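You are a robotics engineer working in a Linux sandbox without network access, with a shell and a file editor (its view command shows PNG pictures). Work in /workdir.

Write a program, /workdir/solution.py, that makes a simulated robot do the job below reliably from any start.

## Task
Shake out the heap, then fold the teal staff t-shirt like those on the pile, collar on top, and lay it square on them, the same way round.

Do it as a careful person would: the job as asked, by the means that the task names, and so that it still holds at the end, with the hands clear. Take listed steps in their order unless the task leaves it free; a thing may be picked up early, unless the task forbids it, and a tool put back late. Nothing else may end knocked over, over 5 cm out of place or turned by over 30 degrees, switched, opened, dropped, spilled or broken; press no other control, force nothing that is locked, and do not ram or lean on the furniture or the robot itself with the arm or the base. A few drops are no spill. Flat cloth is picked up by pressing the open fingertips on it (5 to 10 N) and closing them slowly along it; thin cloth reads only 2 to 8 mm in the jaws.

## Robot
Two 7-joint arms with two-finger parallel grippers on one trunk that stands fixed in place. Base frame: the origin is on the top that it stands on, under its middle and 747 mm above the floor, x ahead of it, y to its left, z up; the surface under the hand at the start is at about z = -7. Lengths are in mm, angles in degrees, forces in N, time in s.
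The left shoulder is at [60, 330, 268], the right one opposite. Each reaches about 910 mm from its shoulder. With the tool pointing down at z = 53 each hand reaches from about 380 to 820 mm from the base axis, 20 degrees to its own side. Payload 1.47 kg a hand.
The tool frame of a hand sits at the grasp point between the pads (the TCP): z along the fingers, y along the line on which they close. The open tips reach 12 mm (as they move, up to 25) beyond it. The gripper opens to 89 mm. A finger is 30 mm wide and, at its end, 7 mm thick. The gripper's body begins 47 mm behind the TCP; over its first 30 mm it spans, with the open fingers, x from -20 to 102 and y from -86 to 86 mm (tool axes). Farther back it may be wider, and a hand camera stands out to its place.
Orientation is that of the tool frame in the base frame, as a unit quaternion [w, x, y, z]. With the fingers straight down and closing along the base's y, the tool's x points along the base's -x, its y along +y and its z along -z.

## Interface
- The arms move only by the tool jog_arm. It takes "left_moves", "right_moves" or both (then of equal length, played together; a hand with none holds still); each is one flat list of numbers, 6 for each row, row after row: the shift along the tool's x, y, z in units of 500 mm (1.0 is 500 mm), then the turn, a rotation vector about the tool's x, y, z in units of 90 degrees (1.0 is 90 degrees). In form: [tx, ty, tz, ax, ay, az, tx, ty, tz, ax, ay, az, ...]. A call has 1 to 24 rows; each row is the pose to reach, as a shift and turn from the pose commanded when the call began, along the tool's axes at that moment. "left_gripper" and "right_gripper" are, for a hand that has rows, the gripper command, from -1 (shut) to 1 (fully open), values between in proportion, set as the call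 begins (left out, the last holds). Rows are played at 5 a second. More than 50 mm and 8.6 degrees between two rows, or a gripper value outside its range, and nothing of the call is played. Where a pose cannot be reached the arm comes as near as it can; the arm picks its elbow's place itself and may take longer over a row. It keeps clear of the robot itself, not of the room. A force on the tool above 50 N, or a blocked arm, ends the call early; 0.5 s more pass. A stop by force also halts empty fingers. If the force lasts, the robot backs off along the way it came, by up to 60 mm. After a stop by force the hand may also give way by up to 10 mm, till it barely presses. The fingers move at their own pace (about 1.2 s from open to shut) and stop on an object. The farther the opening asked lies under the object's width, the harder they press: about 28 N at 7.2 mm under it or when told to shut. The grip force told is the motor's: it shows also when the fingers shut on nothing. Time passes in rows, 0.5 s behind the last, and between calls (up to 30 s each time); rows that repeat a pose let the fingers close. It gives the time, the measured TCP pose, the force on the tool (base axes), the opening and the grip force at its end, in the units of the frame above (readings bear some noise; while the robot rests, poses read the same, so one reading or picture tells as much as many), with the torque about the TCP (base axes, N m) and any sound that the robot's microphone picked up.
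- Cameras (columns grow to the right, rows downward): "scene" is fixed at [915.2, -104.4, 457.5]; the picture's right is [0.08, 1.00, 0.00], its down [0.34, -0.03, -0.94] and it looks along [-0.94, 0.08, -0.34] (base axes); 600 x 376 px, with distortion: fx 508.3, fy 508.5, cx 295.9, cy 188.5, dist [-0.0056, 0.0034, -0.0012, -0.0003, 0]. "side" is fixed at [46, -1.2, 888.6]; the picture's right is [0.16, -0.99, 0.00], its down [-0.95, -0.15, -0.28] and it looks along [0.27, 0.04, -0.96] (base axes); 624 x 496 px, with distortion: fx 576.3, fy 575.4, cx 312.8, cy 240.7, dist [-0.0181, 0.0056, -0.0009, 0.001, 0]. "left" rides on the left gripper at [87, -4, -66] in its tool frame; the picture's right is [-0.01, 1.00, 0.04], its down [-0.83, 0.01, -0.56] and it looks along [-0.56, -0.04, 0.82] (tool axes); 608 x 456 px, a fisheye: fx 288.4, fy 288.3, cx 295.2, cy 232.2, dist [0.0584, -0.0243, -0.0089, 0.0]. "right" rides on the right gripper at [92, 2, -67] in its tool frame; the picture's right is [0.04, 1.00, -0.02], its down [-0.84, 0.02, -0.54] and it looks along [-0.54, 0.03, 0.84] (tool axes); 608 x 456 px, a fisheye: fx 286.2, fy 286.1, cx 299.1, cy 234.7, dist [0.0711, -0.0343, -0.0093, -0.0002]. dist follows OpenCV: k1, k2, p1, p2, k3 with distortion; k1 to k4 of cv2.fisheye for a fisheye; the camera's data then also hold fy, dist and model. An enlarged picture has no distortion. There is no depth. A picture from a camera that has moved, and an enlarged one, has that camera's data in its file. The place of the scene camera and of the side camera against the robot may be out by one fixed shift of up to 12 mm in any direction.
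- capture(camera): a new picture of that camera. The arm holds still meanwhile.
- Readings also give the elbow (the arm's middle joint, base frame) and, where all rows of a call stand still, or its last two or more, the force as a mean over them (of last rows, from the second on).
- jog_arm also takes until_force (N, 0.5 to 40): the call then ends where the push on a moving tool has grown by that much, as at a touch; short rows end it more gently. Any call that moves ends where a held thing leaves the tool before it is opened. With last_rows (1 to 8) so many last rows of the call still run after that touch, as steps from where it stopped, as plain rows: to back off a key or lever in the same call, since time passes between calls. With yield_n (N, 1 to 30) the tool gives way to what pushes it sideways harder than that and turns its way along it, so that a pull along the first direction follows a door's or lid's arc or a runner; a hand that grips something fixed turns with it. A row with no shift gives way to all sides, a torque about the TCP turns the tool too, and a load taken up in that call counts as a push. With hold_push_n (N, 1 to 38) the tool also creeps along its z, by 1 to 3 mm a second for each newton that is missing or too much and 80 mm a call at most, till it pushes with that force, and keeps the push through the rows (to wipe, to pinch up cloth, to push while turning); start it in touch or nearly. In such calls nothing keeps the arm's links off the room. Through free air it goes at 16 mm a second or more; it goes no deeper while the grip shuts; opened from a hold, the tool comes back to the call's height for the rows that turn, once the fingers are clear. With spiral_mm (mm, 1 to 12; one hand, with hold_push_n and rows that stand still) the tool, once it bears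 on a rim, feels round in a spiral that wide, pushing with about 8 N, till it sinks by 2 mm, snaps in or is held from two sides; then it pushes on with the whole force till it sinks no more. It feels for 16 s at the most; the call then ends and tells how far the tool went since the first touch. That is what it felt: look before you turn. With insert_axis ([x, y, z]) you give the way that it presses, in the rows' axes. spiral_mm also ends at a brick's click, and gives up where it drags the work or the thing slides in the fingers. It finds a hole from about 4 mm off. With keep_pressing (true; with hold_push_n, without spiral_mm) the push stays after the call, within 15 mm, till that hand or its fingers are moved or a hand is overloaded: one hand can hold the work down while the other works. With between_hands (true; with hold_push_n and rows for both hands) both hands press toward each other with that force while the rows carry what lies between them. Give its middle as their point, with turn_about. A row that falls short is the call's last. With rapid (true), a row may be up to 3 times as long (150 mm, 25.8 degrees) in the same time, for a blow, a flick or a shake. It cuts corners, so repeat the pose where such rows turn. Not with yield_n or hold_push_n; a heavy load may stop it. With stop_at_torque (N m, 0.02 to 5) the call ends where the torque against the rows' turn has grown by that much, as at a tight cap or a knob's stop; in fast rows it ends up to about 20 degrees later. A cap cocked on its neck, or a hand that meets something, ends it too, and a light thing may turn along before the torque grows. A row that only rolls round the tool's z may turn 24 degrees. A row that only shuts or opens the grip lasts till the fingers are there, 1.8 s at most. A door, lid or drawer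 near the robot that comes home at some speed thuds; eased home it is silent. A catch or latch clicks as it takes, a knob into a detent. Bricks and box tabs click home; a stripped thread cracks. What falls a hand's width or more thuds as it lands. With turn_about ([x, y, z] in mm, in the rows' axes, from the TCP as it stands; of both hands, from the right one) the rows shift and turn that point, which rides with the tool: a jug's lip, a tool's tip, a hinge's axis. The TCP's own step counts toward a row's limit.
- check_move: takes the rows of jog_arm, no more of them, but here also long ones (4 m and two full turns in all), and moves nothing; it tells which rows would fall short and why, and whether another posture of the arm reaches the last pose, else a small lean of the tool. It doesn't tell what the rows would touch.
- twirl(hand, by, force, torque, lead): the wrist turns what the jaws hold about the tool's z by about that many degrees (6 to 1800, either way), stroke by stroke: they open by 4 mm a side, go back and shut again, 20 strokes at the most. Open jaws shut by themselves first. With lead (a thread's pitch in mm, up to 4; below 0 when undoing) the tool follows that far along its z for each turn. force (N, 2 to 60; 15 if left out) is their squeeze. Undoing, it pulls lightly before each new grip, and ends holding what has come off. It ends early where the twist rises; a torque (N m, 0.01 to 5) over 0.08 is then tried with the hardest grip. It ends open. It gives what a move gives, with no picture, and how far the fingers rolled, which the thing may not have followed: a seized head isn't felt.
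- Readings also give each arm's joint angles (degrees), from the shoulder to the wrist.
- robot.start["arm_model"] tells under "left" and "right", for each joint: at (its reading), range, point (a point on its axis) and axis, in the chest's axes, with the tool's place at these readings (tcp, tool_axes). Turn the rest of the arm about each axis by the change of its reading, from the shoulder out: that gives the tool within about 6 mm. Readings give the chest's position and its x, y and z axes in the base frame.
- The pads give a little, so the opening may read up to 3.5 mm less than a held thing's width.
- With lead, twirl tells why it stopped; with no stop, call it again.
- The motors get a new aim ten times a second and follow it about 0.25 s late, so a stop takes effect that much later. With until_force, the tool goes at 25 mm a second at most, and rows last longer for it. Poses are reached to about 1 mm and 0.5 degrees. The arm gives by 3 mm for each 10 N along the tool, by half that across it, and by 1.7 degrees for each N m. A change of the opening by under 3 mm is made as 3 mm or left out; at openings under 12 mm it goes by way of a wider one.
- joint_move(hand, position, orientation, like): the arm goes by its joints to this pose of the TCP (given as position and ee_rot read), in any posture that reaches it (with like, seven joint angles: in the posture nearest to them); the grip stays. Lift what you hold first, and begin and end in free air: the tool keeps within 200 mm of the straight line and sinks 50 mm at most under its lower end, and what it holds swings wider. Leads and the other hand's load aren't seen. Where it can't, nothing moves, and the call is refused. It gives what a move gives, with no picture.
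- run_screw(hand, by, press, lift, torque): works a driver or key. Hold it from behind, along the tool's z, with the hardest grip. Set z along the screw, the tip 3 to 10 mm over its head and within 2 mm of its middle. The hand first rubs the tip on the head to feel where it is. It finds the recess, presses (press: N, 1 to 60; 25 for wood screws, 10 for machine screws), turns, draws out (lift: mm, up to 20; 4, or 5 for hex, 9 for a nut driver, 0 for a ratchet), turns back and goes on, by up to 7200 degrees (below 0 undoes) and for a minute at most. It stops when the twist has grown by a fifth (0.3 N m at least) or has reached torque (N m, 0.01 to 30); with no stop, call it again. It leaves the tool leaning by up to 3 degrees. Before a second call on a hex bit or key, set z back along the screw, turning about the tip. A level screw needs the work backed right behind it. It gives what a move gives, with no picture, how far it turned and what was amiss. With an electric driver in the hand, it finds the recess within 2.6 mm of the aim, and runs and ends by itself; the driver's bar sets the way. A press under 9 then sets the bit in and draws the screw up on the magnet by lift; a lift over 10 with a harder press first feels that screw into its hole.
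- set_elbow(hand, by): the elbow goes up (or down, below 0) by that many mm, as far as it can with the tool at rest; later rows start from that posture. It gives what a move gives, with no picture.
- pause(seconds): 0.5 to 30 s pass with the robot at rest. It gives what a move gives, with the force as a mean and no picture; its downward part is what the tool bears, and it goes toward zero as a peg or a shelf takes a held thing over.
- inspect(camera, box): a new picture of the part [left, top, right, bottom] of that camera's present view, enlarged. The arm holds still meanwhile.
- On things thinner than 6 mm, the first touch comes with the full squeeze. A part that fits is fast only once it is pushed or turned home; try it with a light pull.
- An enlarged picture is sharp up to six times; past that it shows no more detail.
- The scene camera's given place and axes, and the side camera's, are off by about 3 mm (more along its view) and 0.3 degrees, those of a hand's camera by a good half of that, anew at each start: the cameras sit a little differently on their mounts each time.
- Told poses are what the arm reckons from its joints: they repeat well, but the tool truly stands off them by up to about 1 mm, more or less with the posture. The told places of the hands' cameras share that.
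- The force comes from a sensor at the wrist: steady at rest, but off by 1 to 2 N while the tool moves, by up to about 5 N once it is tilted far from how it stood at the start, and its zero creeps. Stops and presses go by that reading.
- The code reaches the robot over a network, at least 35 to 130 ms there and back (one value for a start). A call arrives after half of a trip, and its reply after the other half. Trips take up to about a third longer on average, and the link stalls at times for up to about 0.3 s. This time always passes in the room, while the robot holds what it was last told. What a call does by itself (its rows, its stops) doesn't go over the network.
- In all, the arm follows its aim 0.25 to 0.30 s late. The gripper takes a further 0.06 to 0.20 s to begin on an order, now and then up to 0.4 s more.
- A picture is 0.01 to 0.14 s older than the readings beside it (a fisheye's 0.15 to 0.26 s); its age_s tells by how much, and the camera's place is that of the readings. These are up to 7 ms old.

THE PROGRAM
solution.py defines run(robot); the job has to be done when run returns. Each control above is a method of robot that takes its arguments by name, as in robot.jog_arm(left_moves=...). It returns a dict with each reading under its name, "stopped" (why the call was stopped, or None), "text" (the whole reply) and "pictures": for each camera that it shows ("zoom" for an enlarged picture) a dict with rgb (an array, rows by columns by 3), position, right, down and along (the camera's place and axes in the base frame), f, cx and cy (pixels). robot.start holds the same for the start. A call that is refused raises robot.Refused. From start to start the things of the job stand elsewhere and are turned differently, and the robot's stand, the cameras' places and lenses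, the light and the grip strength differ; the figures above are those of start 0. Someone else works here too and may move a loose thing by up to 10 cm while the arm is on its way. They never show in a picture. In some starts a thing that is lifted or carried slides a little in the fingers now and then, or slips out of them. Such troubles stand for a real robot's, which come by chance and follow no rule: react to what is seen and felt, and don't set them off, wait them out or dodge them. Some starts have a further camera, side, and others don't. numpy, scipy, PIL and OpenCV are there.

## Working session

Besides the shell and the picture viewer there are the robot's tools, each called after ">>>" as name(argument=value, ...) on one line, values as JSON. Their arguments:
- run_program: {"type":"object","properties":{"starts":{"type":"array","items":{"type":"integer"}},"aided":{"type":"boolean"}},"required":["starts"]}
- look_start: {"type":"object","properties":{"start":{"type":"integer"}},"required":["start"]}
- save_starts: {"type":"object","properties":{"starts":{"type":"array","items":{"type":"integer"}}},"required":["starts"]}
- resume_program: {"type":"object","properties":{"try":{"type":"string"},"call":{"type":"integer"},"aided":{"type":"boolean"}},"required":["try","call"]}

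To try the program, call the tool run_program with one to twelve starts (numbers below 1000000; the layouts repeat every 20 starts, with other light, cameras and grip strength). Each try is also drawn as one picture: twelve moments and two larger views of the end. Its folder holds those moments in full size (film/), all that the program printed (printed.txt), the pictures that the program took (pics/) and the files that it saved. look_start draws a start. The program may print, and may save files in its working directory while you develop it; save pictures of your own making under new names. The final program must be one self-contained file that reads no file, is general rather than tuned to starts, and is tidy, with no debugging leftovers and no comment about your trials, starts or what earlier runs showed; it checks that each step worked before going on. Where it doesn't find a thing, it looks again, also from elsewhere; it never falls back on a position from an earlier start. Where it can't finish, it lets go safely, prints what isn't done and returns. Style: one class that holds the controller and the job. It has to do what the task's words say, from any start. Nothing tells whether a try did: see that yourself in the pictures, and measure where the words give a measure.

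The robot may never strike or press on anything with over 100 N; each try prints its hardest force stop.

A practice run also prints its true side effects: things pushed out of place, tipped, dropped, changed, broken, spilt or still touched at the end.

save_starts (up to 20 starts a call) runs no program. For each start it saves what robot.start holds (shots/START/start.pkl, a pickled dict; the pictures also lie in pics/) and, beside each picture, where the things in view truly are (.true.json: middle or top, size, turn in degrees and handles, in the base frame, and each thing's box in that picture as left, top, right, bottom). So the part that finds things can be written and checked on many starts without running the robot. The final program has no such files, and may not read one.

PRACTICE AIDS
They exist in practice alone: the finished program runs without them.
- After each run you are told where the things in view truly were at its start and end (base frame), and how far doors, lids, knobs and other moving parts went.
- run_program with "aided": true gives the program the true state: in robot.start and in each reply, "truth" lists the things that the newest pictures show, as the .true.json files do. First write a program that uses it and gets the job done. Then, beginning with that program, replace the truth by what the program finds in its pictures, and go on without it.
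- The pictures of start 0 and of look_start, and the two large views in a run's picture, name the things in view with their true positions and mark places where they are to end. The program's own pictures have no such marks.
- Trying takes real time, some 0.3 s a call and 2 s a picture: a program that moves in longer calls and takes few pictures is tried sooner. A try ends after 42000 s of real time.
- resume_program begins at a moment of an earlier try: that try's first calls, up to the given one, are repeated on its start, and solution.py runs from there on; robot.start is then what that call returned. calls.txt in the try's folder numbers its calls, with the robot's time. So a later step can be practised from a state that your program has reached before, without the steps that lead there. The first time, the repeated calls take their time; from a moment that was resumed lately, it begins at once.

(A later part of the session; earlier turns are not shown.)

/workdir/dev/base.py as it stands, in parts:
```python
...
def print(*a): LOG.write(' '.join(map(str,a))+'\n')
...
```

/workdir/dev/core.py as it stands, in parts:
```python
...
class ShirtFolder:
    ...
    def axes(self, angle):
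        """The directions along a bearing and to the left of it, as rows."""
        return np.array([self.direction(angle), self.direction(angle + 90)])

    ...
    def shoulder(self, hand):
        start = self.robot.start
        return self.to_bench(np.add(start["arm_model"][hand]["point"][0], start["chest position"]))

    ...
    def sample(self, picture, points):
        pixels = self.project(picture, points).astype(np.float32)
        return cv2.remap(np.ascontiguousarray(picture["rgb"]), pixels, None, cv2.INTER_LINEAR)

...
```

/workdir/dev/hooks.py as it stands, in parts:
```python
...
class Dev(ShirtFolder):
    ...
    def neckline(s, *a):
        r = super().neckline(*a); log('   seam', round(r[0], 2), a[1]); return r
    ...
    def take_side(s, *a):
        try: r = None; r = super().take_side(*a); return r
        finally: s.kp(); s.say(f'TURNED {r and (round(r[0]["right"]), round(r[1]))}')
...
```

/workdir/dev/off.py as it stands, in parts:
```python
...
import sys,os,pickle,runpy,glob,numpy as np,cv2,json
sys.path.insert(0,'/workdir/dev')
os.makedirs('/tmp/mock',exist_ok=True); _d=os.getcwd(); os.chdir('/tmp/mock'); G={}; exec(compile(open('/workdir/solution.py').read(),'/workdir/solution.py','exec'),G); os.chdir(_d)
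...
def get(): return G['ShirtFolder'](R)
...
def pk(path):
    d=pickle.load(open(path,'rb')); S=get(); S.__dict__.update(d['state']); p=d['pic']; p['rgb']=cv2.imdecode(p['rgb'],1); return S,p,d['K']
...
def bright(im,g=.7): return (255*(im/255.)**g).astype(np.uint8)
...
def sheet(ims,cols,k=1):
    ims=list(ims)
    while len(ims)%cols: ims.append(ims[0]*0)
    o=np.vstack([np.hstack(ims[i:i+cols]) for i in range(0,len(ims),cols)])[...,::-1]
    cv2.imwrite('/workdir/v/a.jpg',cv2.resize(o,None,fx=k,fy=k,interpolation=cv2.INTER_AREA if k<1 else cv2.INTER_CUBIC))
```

```bash
cd /workdir; cat > /tmp/t.py <<'EOF'
import sys; sys.path.insert(0,'/workdir/dev')
from off import *
ims=[]
for f in sorted(glob.glob('/workdir/runs/015_start*/p*_zoom.pkl')):
    S,p,K=pk(f)
    if S.jaws=={'left':0,'right':0}:
        u,v=np.meshgrid(np.arange(40,-160,-.7),np.arange(150,-150,-.7),indexing='ij'); im=bright(S.sample(p,np.dstack([K[4,0]+u,K[4,1]+v,u*0+4])))
        print(f[-17:],[round(S.neckline(p,np.r_[K[4,0],K[4,1]+d,4],0,45)[0],1).item() for d in range(-45,46,15)])
        cv2.putText(im,f[-17:],(2,12),0,.45,(255,0,0)); ims.append(im)
sheet(ims,4)
for n,k,w in ((76,123,437),(71,100,458),(64,81,455),(63,58,438)):
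    S,p,K=pk(f'runs/015_start{n}/p{k:03d}_left.pkl') if os.path.exists(f'runs/015_start{n}/p{k:03d}_left.pkl') else 0; z=pk(f'runs/015_start{n}/p{k+1:03d}_zoom.pkl')[1]
    S.capture=lambda c:p; S.enlarge=lambda *a:z; S.pinch=lambda *a:1/0
    ax=S.axes(-20); x,sh=min(S.front-45,555),S.shoulder('right'); end=np.array([x,min(sh[1]+np.sqrt(700**2-(x-sh[0])**2),S.inner+290)])+np.array([30,-S.pile['width']/2])@ax
    try: S.take_side(end,w)
    except Exception as e: L=e.__traceback__.tb_next.tb_frame.f_locals; print(n,e,[(q,np.round(L.get(q,0),1).tolist()) for q in('length','askew','angle','neck','crease')],K[4])
EOF
python /tmp/t.py
```

```text
t63/p047_zoom.pkl [2.1, 2.7, 3.9, 4.3, 4.6, 4.4, 3.4]
t64/p050_zoom.pkl [2.7, 3.3, 3.5, 4.5, 4.8, 3.4, 2.9]
t64/p067_zoom.pkl [1.7, 1.6, 1.5, 1.8, 1.8, 2.0, 1.9]
t68/p058_zoom.pkl [3.0, 3.0, 3.2, 3.3, 3.3, 3.1, 3.1]
t68/p074_zoom.pkl [3.1, 3.3, 3.5, 3.8, 3.3, 3.6, 3.3]
t68/p089_zoom.pkl [3.0, 3.3, 3.6, 3.6, 4.0, 4.1, 4.1]
t71/p087_zoom.pkl [1.7, 1.6, 1.6, 1.6, 1.7, 1.7, 1.7]
t73/p059_zoom.pkl [4.1, 4.3, 4.0, 4.0, 3.6, 3.5, 3.3]
t75/p060_zoom.pkl [1.7, 1.5, 1.6, 1.6, 1.8, 1.9, 2.1]
t76/p112_zoom.pkl [1.7, 2.0, 1.9, 1.9, 1.8, 2.3, 1.9]
76 the halved shirt didn't stay square [('length', 358.0), ('askew', -3.7), ('angle', -17.1), ('neck', [208.6, 135.3]), ('crease', [551.8, 33.3])] [211.  142.    0.3]
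71 division by zero [('length', 327.0), ('askew', -22.6), ('angle', -21.3), ('neck', [234.0, 125.3]), ('crease', [546.8, 27.6])] [236.3 135.7   2.4]
64 division by zero [('length', 325.0), ('askew', -2.7), ('angle', -20.0), ('neck', [233.6, 151.9]), ('crease', [540.0, 43.3])] [234.7 155.6   5.3]
63 the front of the collar doesn't show [('length', 359.0), ('askew', 0), ('angle', -11.9), ('neck', 0), ('crease', [543.8, 51.8])] [245.8 198.9  20.4]
```

View /workdir/v/a.jpg

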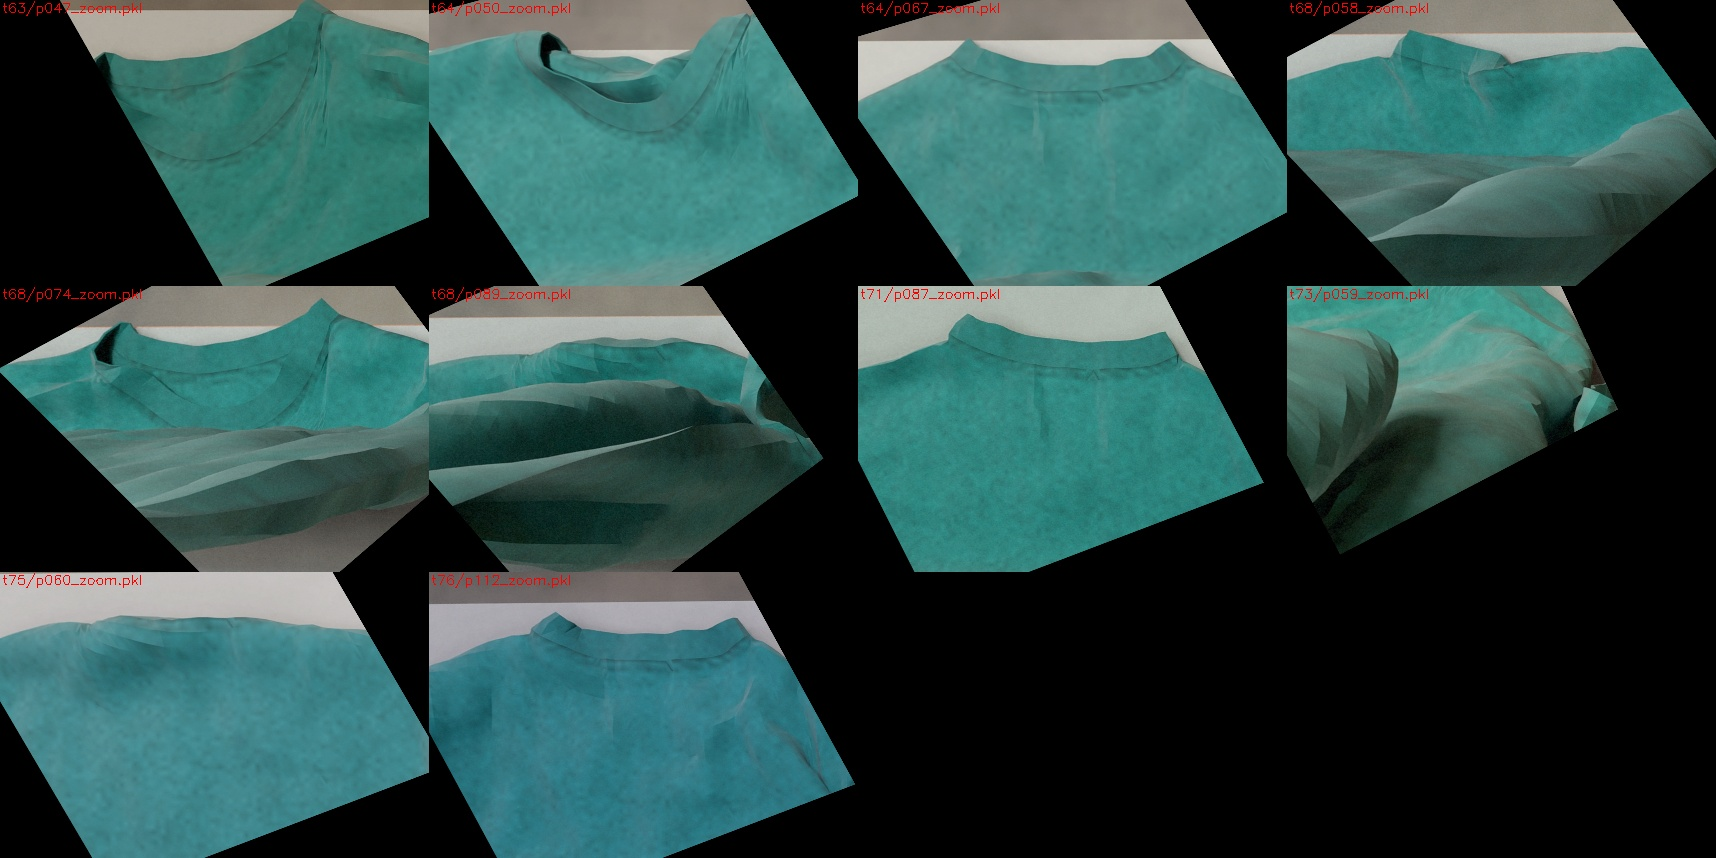

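```bash
cd /workdir && wc -l dev/*.py && cat dev/core.py
```

```text
    90 dev/base.py
    44 dev/cam.py
   539 dev/core.py
    16 dev/e1.py
    13 dev/e2.py
    44 dev/e3.py
    25 dev/e4.py
    45 dev/e5.py
   115 dev/e6.py
    62 dev/e7.py
    10 dev/e8.py
    18 dev/e9.py
    14 dev/fin.py
     3 dev/full.py
    20 dev/hemtest.py
    80 dev/hooks.py
   382 dev/job1.py
   187 dev/job2.py
    24 dev/kin.py
    14 dev/laydata.py
    19 dev/lays.py
    33 dev/mk.py
    68 dev/mock.py
    12 dev/mont.py
    26 dev/off.py
     6 dev/pv.py
     7 dev/raw.py
    11 dev/sm.py
     1 dev/starts.py
     2 dev/sub.py
     8 dev/wall.py
    13 dev/why.py
  1951 total
"""Shake out a heaped t-shirt, fold it like those on the pile and lay it on them.

Lengths are in mm, angles in degrees.  Places are given in the bench frame: the base frame
turned square to the bench's edges, with z = 0 on the bench top.
"""
import cv2
import numpy as np
from scipy import ndimage, stats
from scipy.spatial.transform import Rotation

HANDS = ("left", "right")
OUTWARD = {"left": 1.0, "right": -1.0}
OTHER = {"left": "right", "right": "left"}
OPEN = 89.0                         # widest opening of the jaws
TIP = 24.0                          # nearly shut fingertips reach this far beyond the TCP
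WRIST = 247.0                       # from the TCP back to the wrist
WRIST_OFFSET = 76.0                 # from the wrist across to the hand's axis
UPPER_ARM, FOREARM = 298.0, 351.0
HAND_BALLS = np.array([[0, 0, -WRIST], [0, 0, -180], [0, 0, -110], [95, 0, -80], [0, 50, -65], [0, -50, -65], [0, 0, 0]])
BALL_RADII = np.array([55] * 4 + [65] * 4 + [70] * 5 + [50, 45, 55, 35, 30, 30, 20])
BALL_BULGES = np.array([0] * 7 + [-15, 20, 20, 10] + [0] * 9)   # how much wider the links are sideways
COMFORT = 15.0                      # the margin that the arms like to keep
CELL = 2.0                          # size of a cell of the maps of the bench
MAP_ORIGIN = np.array([0.0, -800.0])
MAP_SHAPE = (400, 800)
HALF_BODY = 232.0                   # half the width of the shirt's body
HEM_SPANS = (385.0, 490.0)          # how far apart the hands get when they hold the hem's corners
SLEEVE_SPANS = (555.0, 678.0)       # the same, when they hold both sleeves
SLANT = -20.0                       # the turn at which both hands reach the halved shirt's side
ATTEMPTS = 8
PATIENCE = 700.0                    # no new attempt begins after so many seconds
SEAM = 2.7                          # a seam stands out from the cloth's grain by this factor


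class Trouble(Exception):
    """A step could not be done."""


class ShirtFolder:
    """The controller of both arms, and the job."""

    def __init__(self, robot):
        self.robot = robot
        self.reading = robot.start
        self.bench = np.eye(3)      # the bench's axes in the base frame
        self.level = np.zeros(3)    # the bench frame's origin in the base frame
        self.front = np.inf         # x of the bench's far edge
        self.side = np.inf          # y of the bench's left edge
        self.inner = None           # y at which the free part of the bench ends at the pile
        self.pile = None
        self.draped = False         # whether the shirt may have been left on the pile
        self.pose = {hand: self.measured(hand) for hand in HANDS}
        self.jaws = dict.fromkeys(HANDS, OPEN)  # the openings last asked for
        self.facing = dict(OUTWARD)  # the side of each holding hand on which its camera stands

    # ---------------------------------------------------------------- geometry

    @staticmethod
    def unit(vector):
        vector = np.asarray(vector, float)
        return vector / (np.linalg.norm(vector, axis=-1, keepdims=True) + 1e-9)

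    @staticmethod
    def bearing(vector):
        return float(np.degrees(np.arctan2(vector[1], vector[0])))

    @staticmethod
    def direction(angle):
        return np.array([np.cos(np.radians(angle)), np.sin(np.radians(angle))])

    def axes(self, angle):
        """The directions along a bearing and to the left of it, as rows."""
        return np.array([self.direction(angle), self.direction(angle + 90)])

    @staticmethod
    def wrap(angle, period=360.0):
        return (angle + period / 2) % period - period / 2

    @staticmethod
    def aim(heading, lean=0.0, toward=0.0):
        """Fingers down with the camera on the side `heading`, then leaning toward `toward`."""
        turn = Rotation.from_euler("ZYZ", [toward, -lean, heading - toward], degrees=True)
        return turn.as_matrix() @ np.diag([1.0, -1.0, -1.0])

    def to_base(self, points):
        return np.asarray(points, float) @ self.bench.T + self.level

    def to_bench(self, points):
        return (np.asarray(points, float) - self.level) @ self.bench

    # -------------------------------------------------------------- kinematics

    def measured(self, hand):
        w, x, y, z = self.reading[hand + "_ee_rot"]
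        axes = Rotation.from_quat([x, y, z, w]).as_matrix()
        return self.to_bench(self.reading[hand + "_position"]), self.bench.T @ axes

    def joints(self, hand):
        return np.array(self.reading[hand + "_joint angles"], float)

    def force(self, hand):
        return np.array(self.reading[hand + "_wrist_force"], float) @ self.bench

    def shoulder(self, hand):
        start = self.robot.start
        return self.to_bench(np.add(start["arm_model"][hand]["point"][0], start["chest position"]))

    def chain(self, hand, angles):
        """The tool's place and axes, and the joints' places and axes, at these joint angles."""
        model = self.robot.start["arm_model"][hand]
        points, axes = np.array(model["point"]), self.unit(model["axis"])
        turns = Rotation.from_rotvec(axes * np.radians(angles - model["at"])[:, None]).as_matrix()
        turn, shift = self.bench.T, self.to_bench(self.robot.start["chest position"])
        for i, step in enumerate(turns):
            point = turn @ points[i] + shift
            turn = turn @ step
            shift = point - turn @ points[i]
            points[i], axes[i] = point, turn @ axes[i]
        return turn @ model["tcp"] + shift, turn @ np.transpose(model["tool_axes"]), points, axes

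    def response(self, hand, angles, free=1.0):
        """The tool's pose, and how the joints answer its shift (by 300 mm) and turn (by a radian)."""
        place, turn, points, axes = self.chain(hand, angles)
        jacobian = np.vstack([np.cross(axes, place - points).T / 300, axes.T]) * free
        return place, turn, jacobian.T @ np.linalg.inv(jacobian @ jacobian.T + 0.002 * np.eye(6))

    def follow(self, hand, angles, pose, free=1.0):
        """Joint angles with which the arm follows to a near pose, and by how much it misses it."""
        low, high = np.transpose(self.robot.start["arm_model"][hand]["range"])
        for _ in range(25):
            place, turn, response = self.response(hand, angles, free)
            error = np.r_[(pose[0] - place) / 300, Rotation.from_matrix(pose[1] @ turn.T).as_rotvec()]
            if np.linalg.norm(error) < 0.004:
                break
            step = response @ error
            angles = np.clip(angles + np.degrees(step * min(1.0, 0.15 / np.abs(step).max())), low, high)
        return angles, 300 * np.linalg.norm(error)

    def balls(self, hand, angles):
        """Centres of the balls that cover an arm, from its foot to its fingers."""
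        place, turn, points, _ = self.chain(hand, angles)
        return np.vstack([np.linspace(points[0] - [0, 0, 230], points[0], 4), np.linspace(points[0], points[2], 4),
                          np.linspace(points[3], points[4], 5), place + HAND_BALLS @ turn.T])

    def margins(self, hand, angles, other):
        """How far an arm is from its joints' stops, its reach, the room and the other arm's balls."""
        centres = self.balls(hand, angles)
        x, y, z = centres.T
        low, high = np.transpose(self.robot.start["arm_model"][hand]["range"])
        reach = UPPER_ARM + FOREARM - 4 - np.linalg.norm(centres[12] - centres[3])
        beside = np.maximum(self.side + 70 - y, x - self.front + 100) - BALL_RADII - BALL_BULGES
        room = np.min([x + 100, np.hypot(x, y) - BALL_RADII - 25, beside], axis=0)
        apart = (np.linalg.norm(centres[:, None] - other, axis=2) - BALL_RADII).min(axis=1) - BALL_RADII
        return np.r_[3 * (angles - low), 3 * (high - angles), 1.5 * reach, room[7:], apart[5:], z[-1] - 10]

    def rehearse(self, paths, give=False):
        """The paths, tried on the arms' model; with `give`, the hands lean where that makes room."""
        angles = {hand: self.joints(hand) for hand in HANDS}
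        balls = {hand: self.balls(hand, angles[hand]) for hand in HANDS}
        least = {hand: np.minimum(0, self.margins(hand, angles[hand], balls[OTHER[hand]]) - 3) for hand in paths}
        leans = {hand: np.zeros(3) for hand in paths}
        tried = {hand: [] for hand in paths}
        for row in zip(*paths.values()):
            poses, misses = {}, {}
            for hand, pose in zip(paths, row):
                poses[hand] = self.leaning(pose, leans[hand])
                angles[hand], misses[hand] = self.follow(hand, angles[hand], poses[hand])
                balls[hand] = self.balls(hand, angles[hand])
            for hand, pose in zip(paths, row):
                other = balls[OTHER[hand]]
                margins = self.margins(hand, angles[hand], other)
                for _ in range(2 if give and (leans[hand].any() or margins.min() < COMFORT) else 0):
                    leans[hand] = self.relief(hand, angles[hand], other, margins, leans[hand])
                    poses[hand] = self.leaning(pose, leans[hand])
                    angles[hand], misses[hand] = self.follow(hand, angles[hand], poses[hand])
                    margins = self.margins(hand, angles[hand], other)
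                if misses[hand] > 4:
                    raise Trouble(f"the {hand} hand can't reach {pose[0].round()}")
                if (margins < least[hand]).any():
                    raise Trouble(f"the {hand} arm has no room at {pose[0].round()}")
                tried[hand].append(poses[hand])
        return tried

    @staticmethod
    def leaning(pose, lean):
        """A pose turned about its fingertips by a rotation vector in the tool's axes."""
        turn = pose[1] @ Rotation.from_rotvec(lean, degrees=True).as_matrix()
        return pose[0] + TIP * (pose[1][:, 2] - turn[:, 2]), turn

    def relief(self, hand, angles, other, margins, lean):
        """The least lean of the hand that makes its arm's margins comfortable."""
        place, turn, response = self.response(hand, angles)
        slopes = np.transpose([self.margins(hand, angles + response[:, 3:] @ axis, other) - margins
                               for axis in turn.T])
        stiffness = np.diag([np.interp(place[2], [40, 130], [25, 0.6]), 0.6, 0.6])
        needs = COMFORT - margins + slopes @ lean
        wanted = lean
        for _ in range(6):
            tight = slopes @ wanted < needs
            best = np.linalg.solve(slopes[tight].T @ slopes[tight] + stiffness, slopes[tight].T @ needs[tight])
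            wanted = min(np.linspace(wanted, best, 9),
                         key=lambda w: w @ stiffness @ w + (np.maximum(needs - slopes @ w, 0) ** 2).sum())
        return lean + np.clip(wanted - lean, -10, 10)

    # ------------------------------------------------------------------ motion

    def note(self, reply):
        """Keep a call's readings; where the arm ended off its aim, go on from where it is."""
        self.reading = reply
        for hand in HANDS:
            place, turn = self.measured(hand)
            aimed_place, aimed_turn = self.pose[hand]
            if np.linalg.norm(place - aimed_place) > 2.5:
                aimed_place = place
            if Rotation.from_matrix(turn @ aimed_turn.T).magnitude() > np.radians(1.5):
                aimed_turn = turn
            self.pose[hand] = aimed_place, aimed_turn

    def play(self, paths, grip=None, **options):
        """Play equally long lists of poses; tell whether a touch that was asked for ended them."""
        for first in range(0, max(map(len, paths.values())), 24):
            call = dict(options)
            for hand, path in paths.items():
                place, turn = self.pose[hand]
                part = path[first:first + 24]
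                rows = [np.r_[(p - place) @ turn / 500,
                              Rotation.from_matrix(turn.T @ t).as_rotvec(degrees=True) / 90]
                        for p, t in part]
                call[hand + "_moves"] = np.ravel(rows).tolist()
                if grip and hand in grip:
                    call[hand + "_gripper"] = float(2 * grip[hand] / OPEN - 1)
            reply = self.robot.jog_arm(**call)
            self.jaws.update(grip or {})
            self.pose.update({hand: path[first:first + 24][-1] for hand, path in paths.items()})
            self.note(reply)
            if reply["stopped"]:
                if "until_force" in options and "asked" in reply["stopped"]:
                    return True
                raise Trouble(reply["stopped"])
        return False

    def tilt(self, hand, places):
        """The least lean of the hand that keeps the wrist in reach and the elbow off the wall."""
        offsets = np.atleast_2d(places) - self.shoulder(hand)
        reach = np.hypot(offsets[:, :1], offsets[:, 1:2])
        leans = np.radians(np.arange(-50.0, 96.0))
        out = reach - WRIST * np.sin(leans) - WRIST_OFFSET * np.cos(leans)
        up = offsets[:, 2:] + WRIST * np.cos(leans) - WRIST_OFFSET * np.sin(leans)
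        far = np.hypot(out, up)
        bend = (UPPER_ARM ** 2 + far ** 2 - FOREARM ** 2) / (2 * UPPER_ARM * far)
        backward = np.degrees(np.arctan2(up, out) + np.arccos(np.clip(bend, -1, 1))) - 100
        cost = np.degrees(np.abs(leans)) + 4 * np.maximum(backward, 0) + 6 * np.maximum(far - 622, 0)
        weights = np.exp(cost.min(axis=1, keepdims=True) - cost)
        lean = weights @ leans / weights.sum(axis=1)
        return Rotation.from_rotvec(self.unit(np.cross(offsets, [0, 0, 1])) * lean[:, None]).as_matrix()

    def easy(self, hand, place, heading=None):
        """The pose at a place that is easiest for the arm, by default with the camera outermost."""
        place = np.array(place, float)
        if heading is None:
            heading = self.bearing(place - self.shoulder(hand))
        return place, self.tilt(hand, place)[0] @ self.aim(heading)

    def between(self, hand, start, goal, shares):
        """Poses along the straight line between two, leaning on the way as the arm needs it."""
        headings, rests = [], []
        for place, turn in (start, goal):
            upright = self.tilt(hand, place)[0].T @ turn
            reach = self.bearing(place - self.shoulder(hand))
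            headings.append(reach + self.wrap(self.bearing(upright[:, 0]) - reach))
            rests.append(self.aim(headings[-1]).T @ upright)
        shares = shares[:, None]
        places = start[0] + (goal[0] - start[0]) * shares
        twist = Rotation.from_matrix(rests[0].T @ rests[1]).as_rotvec()
        turns = Rotation.from_euler("z", headings[0] + (headings[1] - headings[0]) * shares, degrees=True)
        return places, (self.tilt(hand, places) @ turns.as_matrix() @ self.aim(0) @ rests[0]
                        @ Rotation.from_rotvec(twist * shares).as_matrix())

    def route(self, goals, step):
        """Poses, row by row, that take the hands through their lists of goals together."""
        now, turn = dict(self.pose), step / 5 if step > 48 else 7.5
        paths = {hand: [] for hand in goals}
        fine = np.linspace(0, 1, 81)
        for leg in range(max(map(len, goals.values()))):
            ends, rows = {}, np.full(len(fine) - 1, 1e-6)
            for hand, stops in goals.items():
                place, axes = stops[min(leg, len(stops) - 1)]
                ends[hand] = (now[hand][0] if place is None else np.array(place, float),
                              now[hand][1] if axes is None else axes)
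                places, turns = self.between(hand, now[hand], ends[hand], fine)
                twists = Rotation.from_matrix(turns[1:] @ turns[:-1].transpose(0, 2, 1)).magnitude()
                shifts = np.linalg.norm(np.diff(places, axis=0), axis=1)
                rows = np.max([rows, shifts / step, np.degrees(twists) / turn], axis=0)
            rows = np.r_[0, np.cumsum(rows)]
            shares = np.interp(np.linspace(0, rows[-1], int(np.ceil(rows[-1])) + 1)[1:], rows, fine)
            for hand, end in ends.items():
                paths[hand] += list(zip(*self.between(hand, now[hand], end, shares)))
            now.update(ends)
        return paths

    def move(self, goals, step=48.0, **options):
        """Move hands to a (place, axes) or through a list of them; None keeps what is."""
        goals = {hand: goal if isinstance(goal, list) else [goal] for hand, goal in goals.items()}
        if step > 48:
            options["rapid"] = True
        paths = self.rehearse(self.route(goals, step), give=True)
        return self.play(self.split(paths, 3 if step > 48 else 1), **options)

    def feasible(self, goals, step=80.0):
        try:
            self.rehearse(self.route(goals, step), give=True)
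        except Trouble:
            return False
        return True

    def split(self, paths, pace):
        """The paths with rows added where one is too long to be played."""
        parts = {hand: [self.pose[hand]] for hand in paths}
        for row in zip(*paths.values()):
            steps = {hand: (place - parts[hand][-1][0], Rotation.from_matrix(turn @ parts[hand][-1][1].T).as_rotvec())
                     for hand, (place, turn) in zip(paths, row)}
            size = max(max(np.linalg.norm(shift) / 49.5, np.linalg.norm(twist) / 0.148) for shift, twist in steps.values())
            shares = np.linspace(0, 1, int(size / pace) + 2)[1:]
            for hand, (shift, twist) in steps.items():
                place, turn = parts[hand][-1]
                parts[hand] += [(place + shift * k, Rotation.from_rotvec(twist * k).as_matrix() @ turn) for k in shares]
        return {hand: part[1:] for hand, part in parts.items()}

    def touch(self, hand, depth):
        """Lower a hand by so much at the most; tell whether it met something."""
        place, turn = self.pose[hand]
        return self.play({hand: [(place - [0, 0, drop], turn) for drop in range(3, depth, 3)]}, until_force=3)

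    def grip(self, openings):
        self.play({hand: [self.pose[hand]] for hand in openings}, openings)

    def upright(self, hand, pose):
        """Joint angles for a pose with the upper arm untwisted, so that the elbow stands upright."""
        place, turn = pose
        reach = self.bearing(self.bench @ (place - turn[:, 2] * WRIST - self.shoulder(hand)))
        angles = np.array([-OUTWARD[hand] * reach, 0, 0, 90, 0, 70, 0])
        for step in zip(*self.between(hand, self.chain(hand, angles)[:2], pose, np.linspace(0, 1, 5))):
            angles = self.follow(hand, angles, step, np.arange(7) != 2)[0]
        return angles

    def untwist(self, hands=HANDS, allowed=18.0):
        """Bring elbows that have drifted sideways upright again; the hands stay where they are."""
        for hand in hands:
            pose, twisted = self.pose[hand], self.joints(hand)
            if abs(twisted[2]) > allowed:
                upright = self.upright(hand, pose)
                stray = np.linalg.norm(self.chain(hand, (twisted + upright) / 2)[0] - pose[0])
                stages = int(np.sqrt(stray / (20 if self.holds(hand) else 80))) + 1
                for angles in np.linspace(twisted, upright, stages + 1)[1:]:
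                    self.swing_to(hand, pose, self.follow(hand, angles, pose)[0])

    def swing_to(self, hand, pose, posture=None):
        """Go to a pose by the joints; by default, into the posture with the elbow upright."""
        x, y, z, w = Rotation.from_matrix(self.bench @ pose[1]).as_quat().tolist()
        reply = self.robot.joint_move(hand=hand, position=self.to_base(pose[0]).tolist(), orientation=[w, x, y, z],
                                      like=(self.upright(hand, pose) if posture is None else posture).tolist())
        self.pose[hand] = pose
        self.note(reply)
        if reply["stopped"]:
            raise Trouble(reply["stopped"])

    def set_frame(self, bench, level):
        poses = {hand: (self.to_base(p), self.bench @ t) for hand, (p, t) in self.pose.items()}
        self.bench, self.level = bench, np.array([0.0, 0.0, level])
        self.pose = {hand: (self.to_bench(p), bench.T @ t) for hand, (p, t) in poses.items()}

    def holds(self, hand):
        return self.jaws[hand] == 0 and self.reading[hand + "_opening"] > 0.6

    # ------------------------------------------------------------------ vision

    def capture(self, camera):
        return self.robot.capture(camera=camera)["pictures"][camera]

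    def enlarge(self, camera, picture, place, radius):
        """A sharper picture of what lies round a place that this camera's picture shows."""
        ring = [place + np.r_[radius * self.direction(angle), 0] for angle in range(0, 360, 45)]
        pixels = np.clip(self.project(picture, ring), 0, np.array(picture["rgb"].shape[1::-1]) - 1).astype(int)
        box = np.r_[pixels.min(axis=0), pixels.max(axis=0)].tolist()
        return self.robot.inspect(camera=camera, box=box)["pictures"]["zoom"]

    def project(self, picture, points):
        """Pixels at which points show in a picture; far outside it if they are out of view."""
        offsets = self.to_base(points) - picture["position"]
        x, y, z = (offsets @ picture[axis] for axis in ("right", "down", "along"))
        radius = np.hypot(x, y) + 1e-9
        angle = np.arctan2(radius, z)
        if picture.get("model") == "fisheye":
            spread = angle * np.polyval(np.r_[picture["dist"][::-1], 1], angle ** 2)
        else:
            spread = np.tan(angle)
        scale = np.where(angle < 1.05, spread, 50) / radius
        return np.stack([picture["cx"] + picture["f"] * x * scale,
                         picture["cy"] + picture.get("fy", picture["f"]) * y * scale], -1)

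    def sample(self, picture, points):
        pixels = self.project(picture, points).astype(np.float32)
        return cv2.remap(np.ascontiguousarray(picture["rgb"]), pixels, None, cv2.INTER_LINEAR)

    def plan_view(self, picture, height=0.0):
        """A picture as a map of the level plane at this height: rows along x, columns along y."""
        cells = np.moveaxis(np.indices(MAP_SHAPE), 0, -1) * CELL + MAP_ORIGIN
        return self.sample(picture, np.dstack([cells, np.full(MAP_SHAPE, height)]))

    @staticmethod
    def at(image, points):
        """Values of a map at places on the bench."""
        cells = np.moveaxis((np.asarray(points) - MAP_ORIGIN) / CELL, -1, 0)
        return ndimage.map_coordinates(image.astype(np.float32), cells, order=1)

    @staticmethod
    def disc(radius):
        size = 2 * int(round(radius / CELL)) + 1
        return cv2.getStructuringElement(cv2.MORPH_ELLIPSE, (size, size))

    def teal(self, image):
        red, green, blue = cv2.split(cv2.GaussianBlur(image.astype(np.float32), (0, 0), 0.8))
        mask = ((green - red > 0.2 * (green + red) + 2) & (blue > red)).astype(np.uint8)
        mask = cv2.morphologyEx(mask, cv2.MORPH_OPEN, self.disc(4))
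        return cv2.morphologyEx(mask, cv2.MORPH_CLOSE, self.disc(4))

    @staticmethod
    def blobs(mask, least=8000.0):
        """The patches of a mask that have at least this area, filled, the largest first."""
        labels, count = ndimage.label(mask)
        areas = np.bincount(labels.ravel(), minlength=count + 1)[1:] * CELL ** 2
        return [ndimage.binary_fill_holes(labels == i + 1).astype(np.uint8)
                for i in np.argsort(-areas) if areas[i] >= least]

    @staticmethod
    def cells(mask):
        return np.argwhere(mask) * CELL + MAP_ORIGIN

    @staticmethod
    def outline(mask, spacing=4.0):
        """Evenly spaced places round a patch, anticlockwise."""
        contours, _ = cv2.findContours(mask, cv2.RETR_EXTERNAL, cv2.CHAIN_APPROX_NONE)
        points = max(contours, key=len)[:, 0, ::-1] * CELL + MAP_ORIGIN
        points = ndimage.gaussian_filter1d(points, 1.5, axis=0, mode="wrap")
        points = np.vstack([points, points[0]])
        run = np.r_[0, np.cumsum(np.linalg.norm(np.diff(points, axis=0), axis=1))]
        even = np.arange(0, run[-1], spacing)
        return np.stack([np.interp(even, run, points[:, i]) for i in (0, 1)], -1)

    def bench_edges(self, picture):
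        """The bench's turn, and the distances of its far and its left edge."""
        view = self.plan_view(picture)
        colour = np.log(cv2.GaussianBlur(view.astype(np.float32), (0, 0), 1.0) + 10)
        layers = cv2.split(colour)

        def edge(angle, distances, along):
            normal, line = self.direction(angle), self.direction(angle + 90)
            places = distances[:, None, None] * normal + along[:, None] * line
            values = np.stack([self.at(layer, places) for layer in layers], -1)
            steps = np.linalg.norm(values[4:] - values[:-4], axis=-1)
            scores = np.percentile(np.minimum(steps, 0.5), 30, axis=1) + 0.2 * steps.mean(axis=1)
            return scores, distances[2:-2]

        def far_edge(angle):
            return edge(angle, np.arange(420.0, 720.0, 2), np.arange(40.0, 380.0, 8))

        def first_peak(scores, distances):
            first = int(np.argmax(scores > min(0.22, 0.6 * scores.max())))
            return distances[first + np.argmax(scores[first:first + 6])]

        angle = max(np.arange(-12, 12.1, 0.4), key=lambda a: far_edge(a)[0].max())
        scores, distances = far_edge(angle)
        if scores.max() < 0.08:
            raise Trouble("the bench's edge doesn't show")
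        front = first_peak(scores, distances)
        side = first_peak(*edge(angle + 90, np.arange(250.0, 760.0, 2), np.arange(15.0, 200.0, 5) - front))
        return angle, front, side

    def rectangle(self, mask):
        """Middle, bearing of the long sides, length and width of a roughly oblong patch."""
        points = self.outline(mask)
        _, size, angle = cv2.minAreaRect(points.astype(np.float32))
        angle = self.wrap(angle + (90 if size[0] < size[1] else 0), 180)
        for _ in range(3):
            axes = self.axes(angle)
            along, across = axes @ points.T
            mid = (along.max() + along.min()) / 2, np.median(across)
            flank = np.abs(along - mid[0]) < 0.36 * np.ptp(along)
            sides = [flank & (across < across.mean()), flank & (across > across.mean())]
            slope = np.mean([np.polyfit(along[side], across[side], 1)[0] for side in sides])
            angle += np.degrees(np.arctan(slope))
        low, high = (np.median(across[side]) for side in sides)
        near, far = np.percentile(along, [1, 99])
        middle = np.array([near + far, low + high]) / 2 @ axes
        return {"middle": middle, "angle": angle, "length": far - near, "width": high - low,
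                "fill": mask.sum() * CELL ** 2 / (np.ptp(along) * np.ptp(across))}

    def corners(self, oblong, margin=0.0):
        half = np.array([oblong["length"], oblong["width"]]) / 2 + margin
        return oblong["middle"] + np.array([[1, 1], [-1, 1], [-1, -1], [1, -1]]) * half @ self.axes(oblong["angle"])

    def rim(self, mask, starts, angle):
        """Where lines from places inside a patch, along a bearing, leave it."""
        steps = np.arange(0, 400.0)
        places = np.asarray(starts)[:, None] + steps[:, None] * self.direction(angle)
        return places[np.arange(len(places)), np.argmax(self.at(mask, places) < 0.5, axis=1)]

    def straight_edge(self, mask, inside, angle, offsets):
        """The edge of a patch beyond a place: its point straight ahead, and the bearing out of it."""
        axes = self.axes(angle)
        ahead = (self.rim(mask, inside + offsets[:, None] * axes[1], angle) - inside) @ axes[0]
        slope, middle = stats.siegelslopes(ahead, offsets)
        return inside + middle * axes[0], angle - np.degrees(np.arctan(slope))

    def neckline(self, picture, neck, angle, sweep):
        """How clearly the deep seam of a collar's front curves round a place, and where it runs."""
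        turns, radii = np.radians(np.arange(-sweep, sweep + 1.0))[:, None], np.arange(45, 104, 0.6)
        places = neck[:2] + np.dstack([-radii * np.cos(turns), 1.3 * radii * np.sin(turns)]) @ self.axes(angle)
        shade = np.log(self.sample(picture, np.insert(places, 2, neck[2], axis=2))[..., 1:].sum(axis=2) + 10.0)
        lines = ndimage.gaussian_filter(shade - shade.mean(), (2.5, 1.8), order=(0, 2), truncate=6)
        totals = np.clip(lines / (1.48 * np.median(np.abs(lines)) + 1e-9), -1, 5)
        jumps = 0.2 * np.subtract.outer(*[np.arange(len(radii))] * 2) ** 2
        for i in range(1, len(turns)):
            totals[i] += (totals[i - 1] - jumps).max(axis=1)
        path = [totals[-1].argmax()]
        for total in totals[-2::-1]:
            path.append((total - jumps[path[-1]]).argmax())
        return totals[-1].max() / len(turns), places[np.arange(len(turns)), path[::-1]]

    def front_collar(self, camera, picture, neck, angle):
        """The middle of the collar's edge near a place, if the shirt lies front up there."""
        close = self.enlarge(camera, picture, neck - np.r_[40 * self.direction(angle), 0], 150)
        across = self.direction(angle + 90)
        for _ in range(3):
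            clarity, seam = self.neckline(close, neck, angle, 72)
            neck = neck + np.r_[across, 0] * np.mean((np.r_[seam[:24], seam[-24:]] - neck[:2]) @ across)
        if clarity < SEAM:
            raise Trouble("the front of the collar doesn't show")
        return neck[:2]
```

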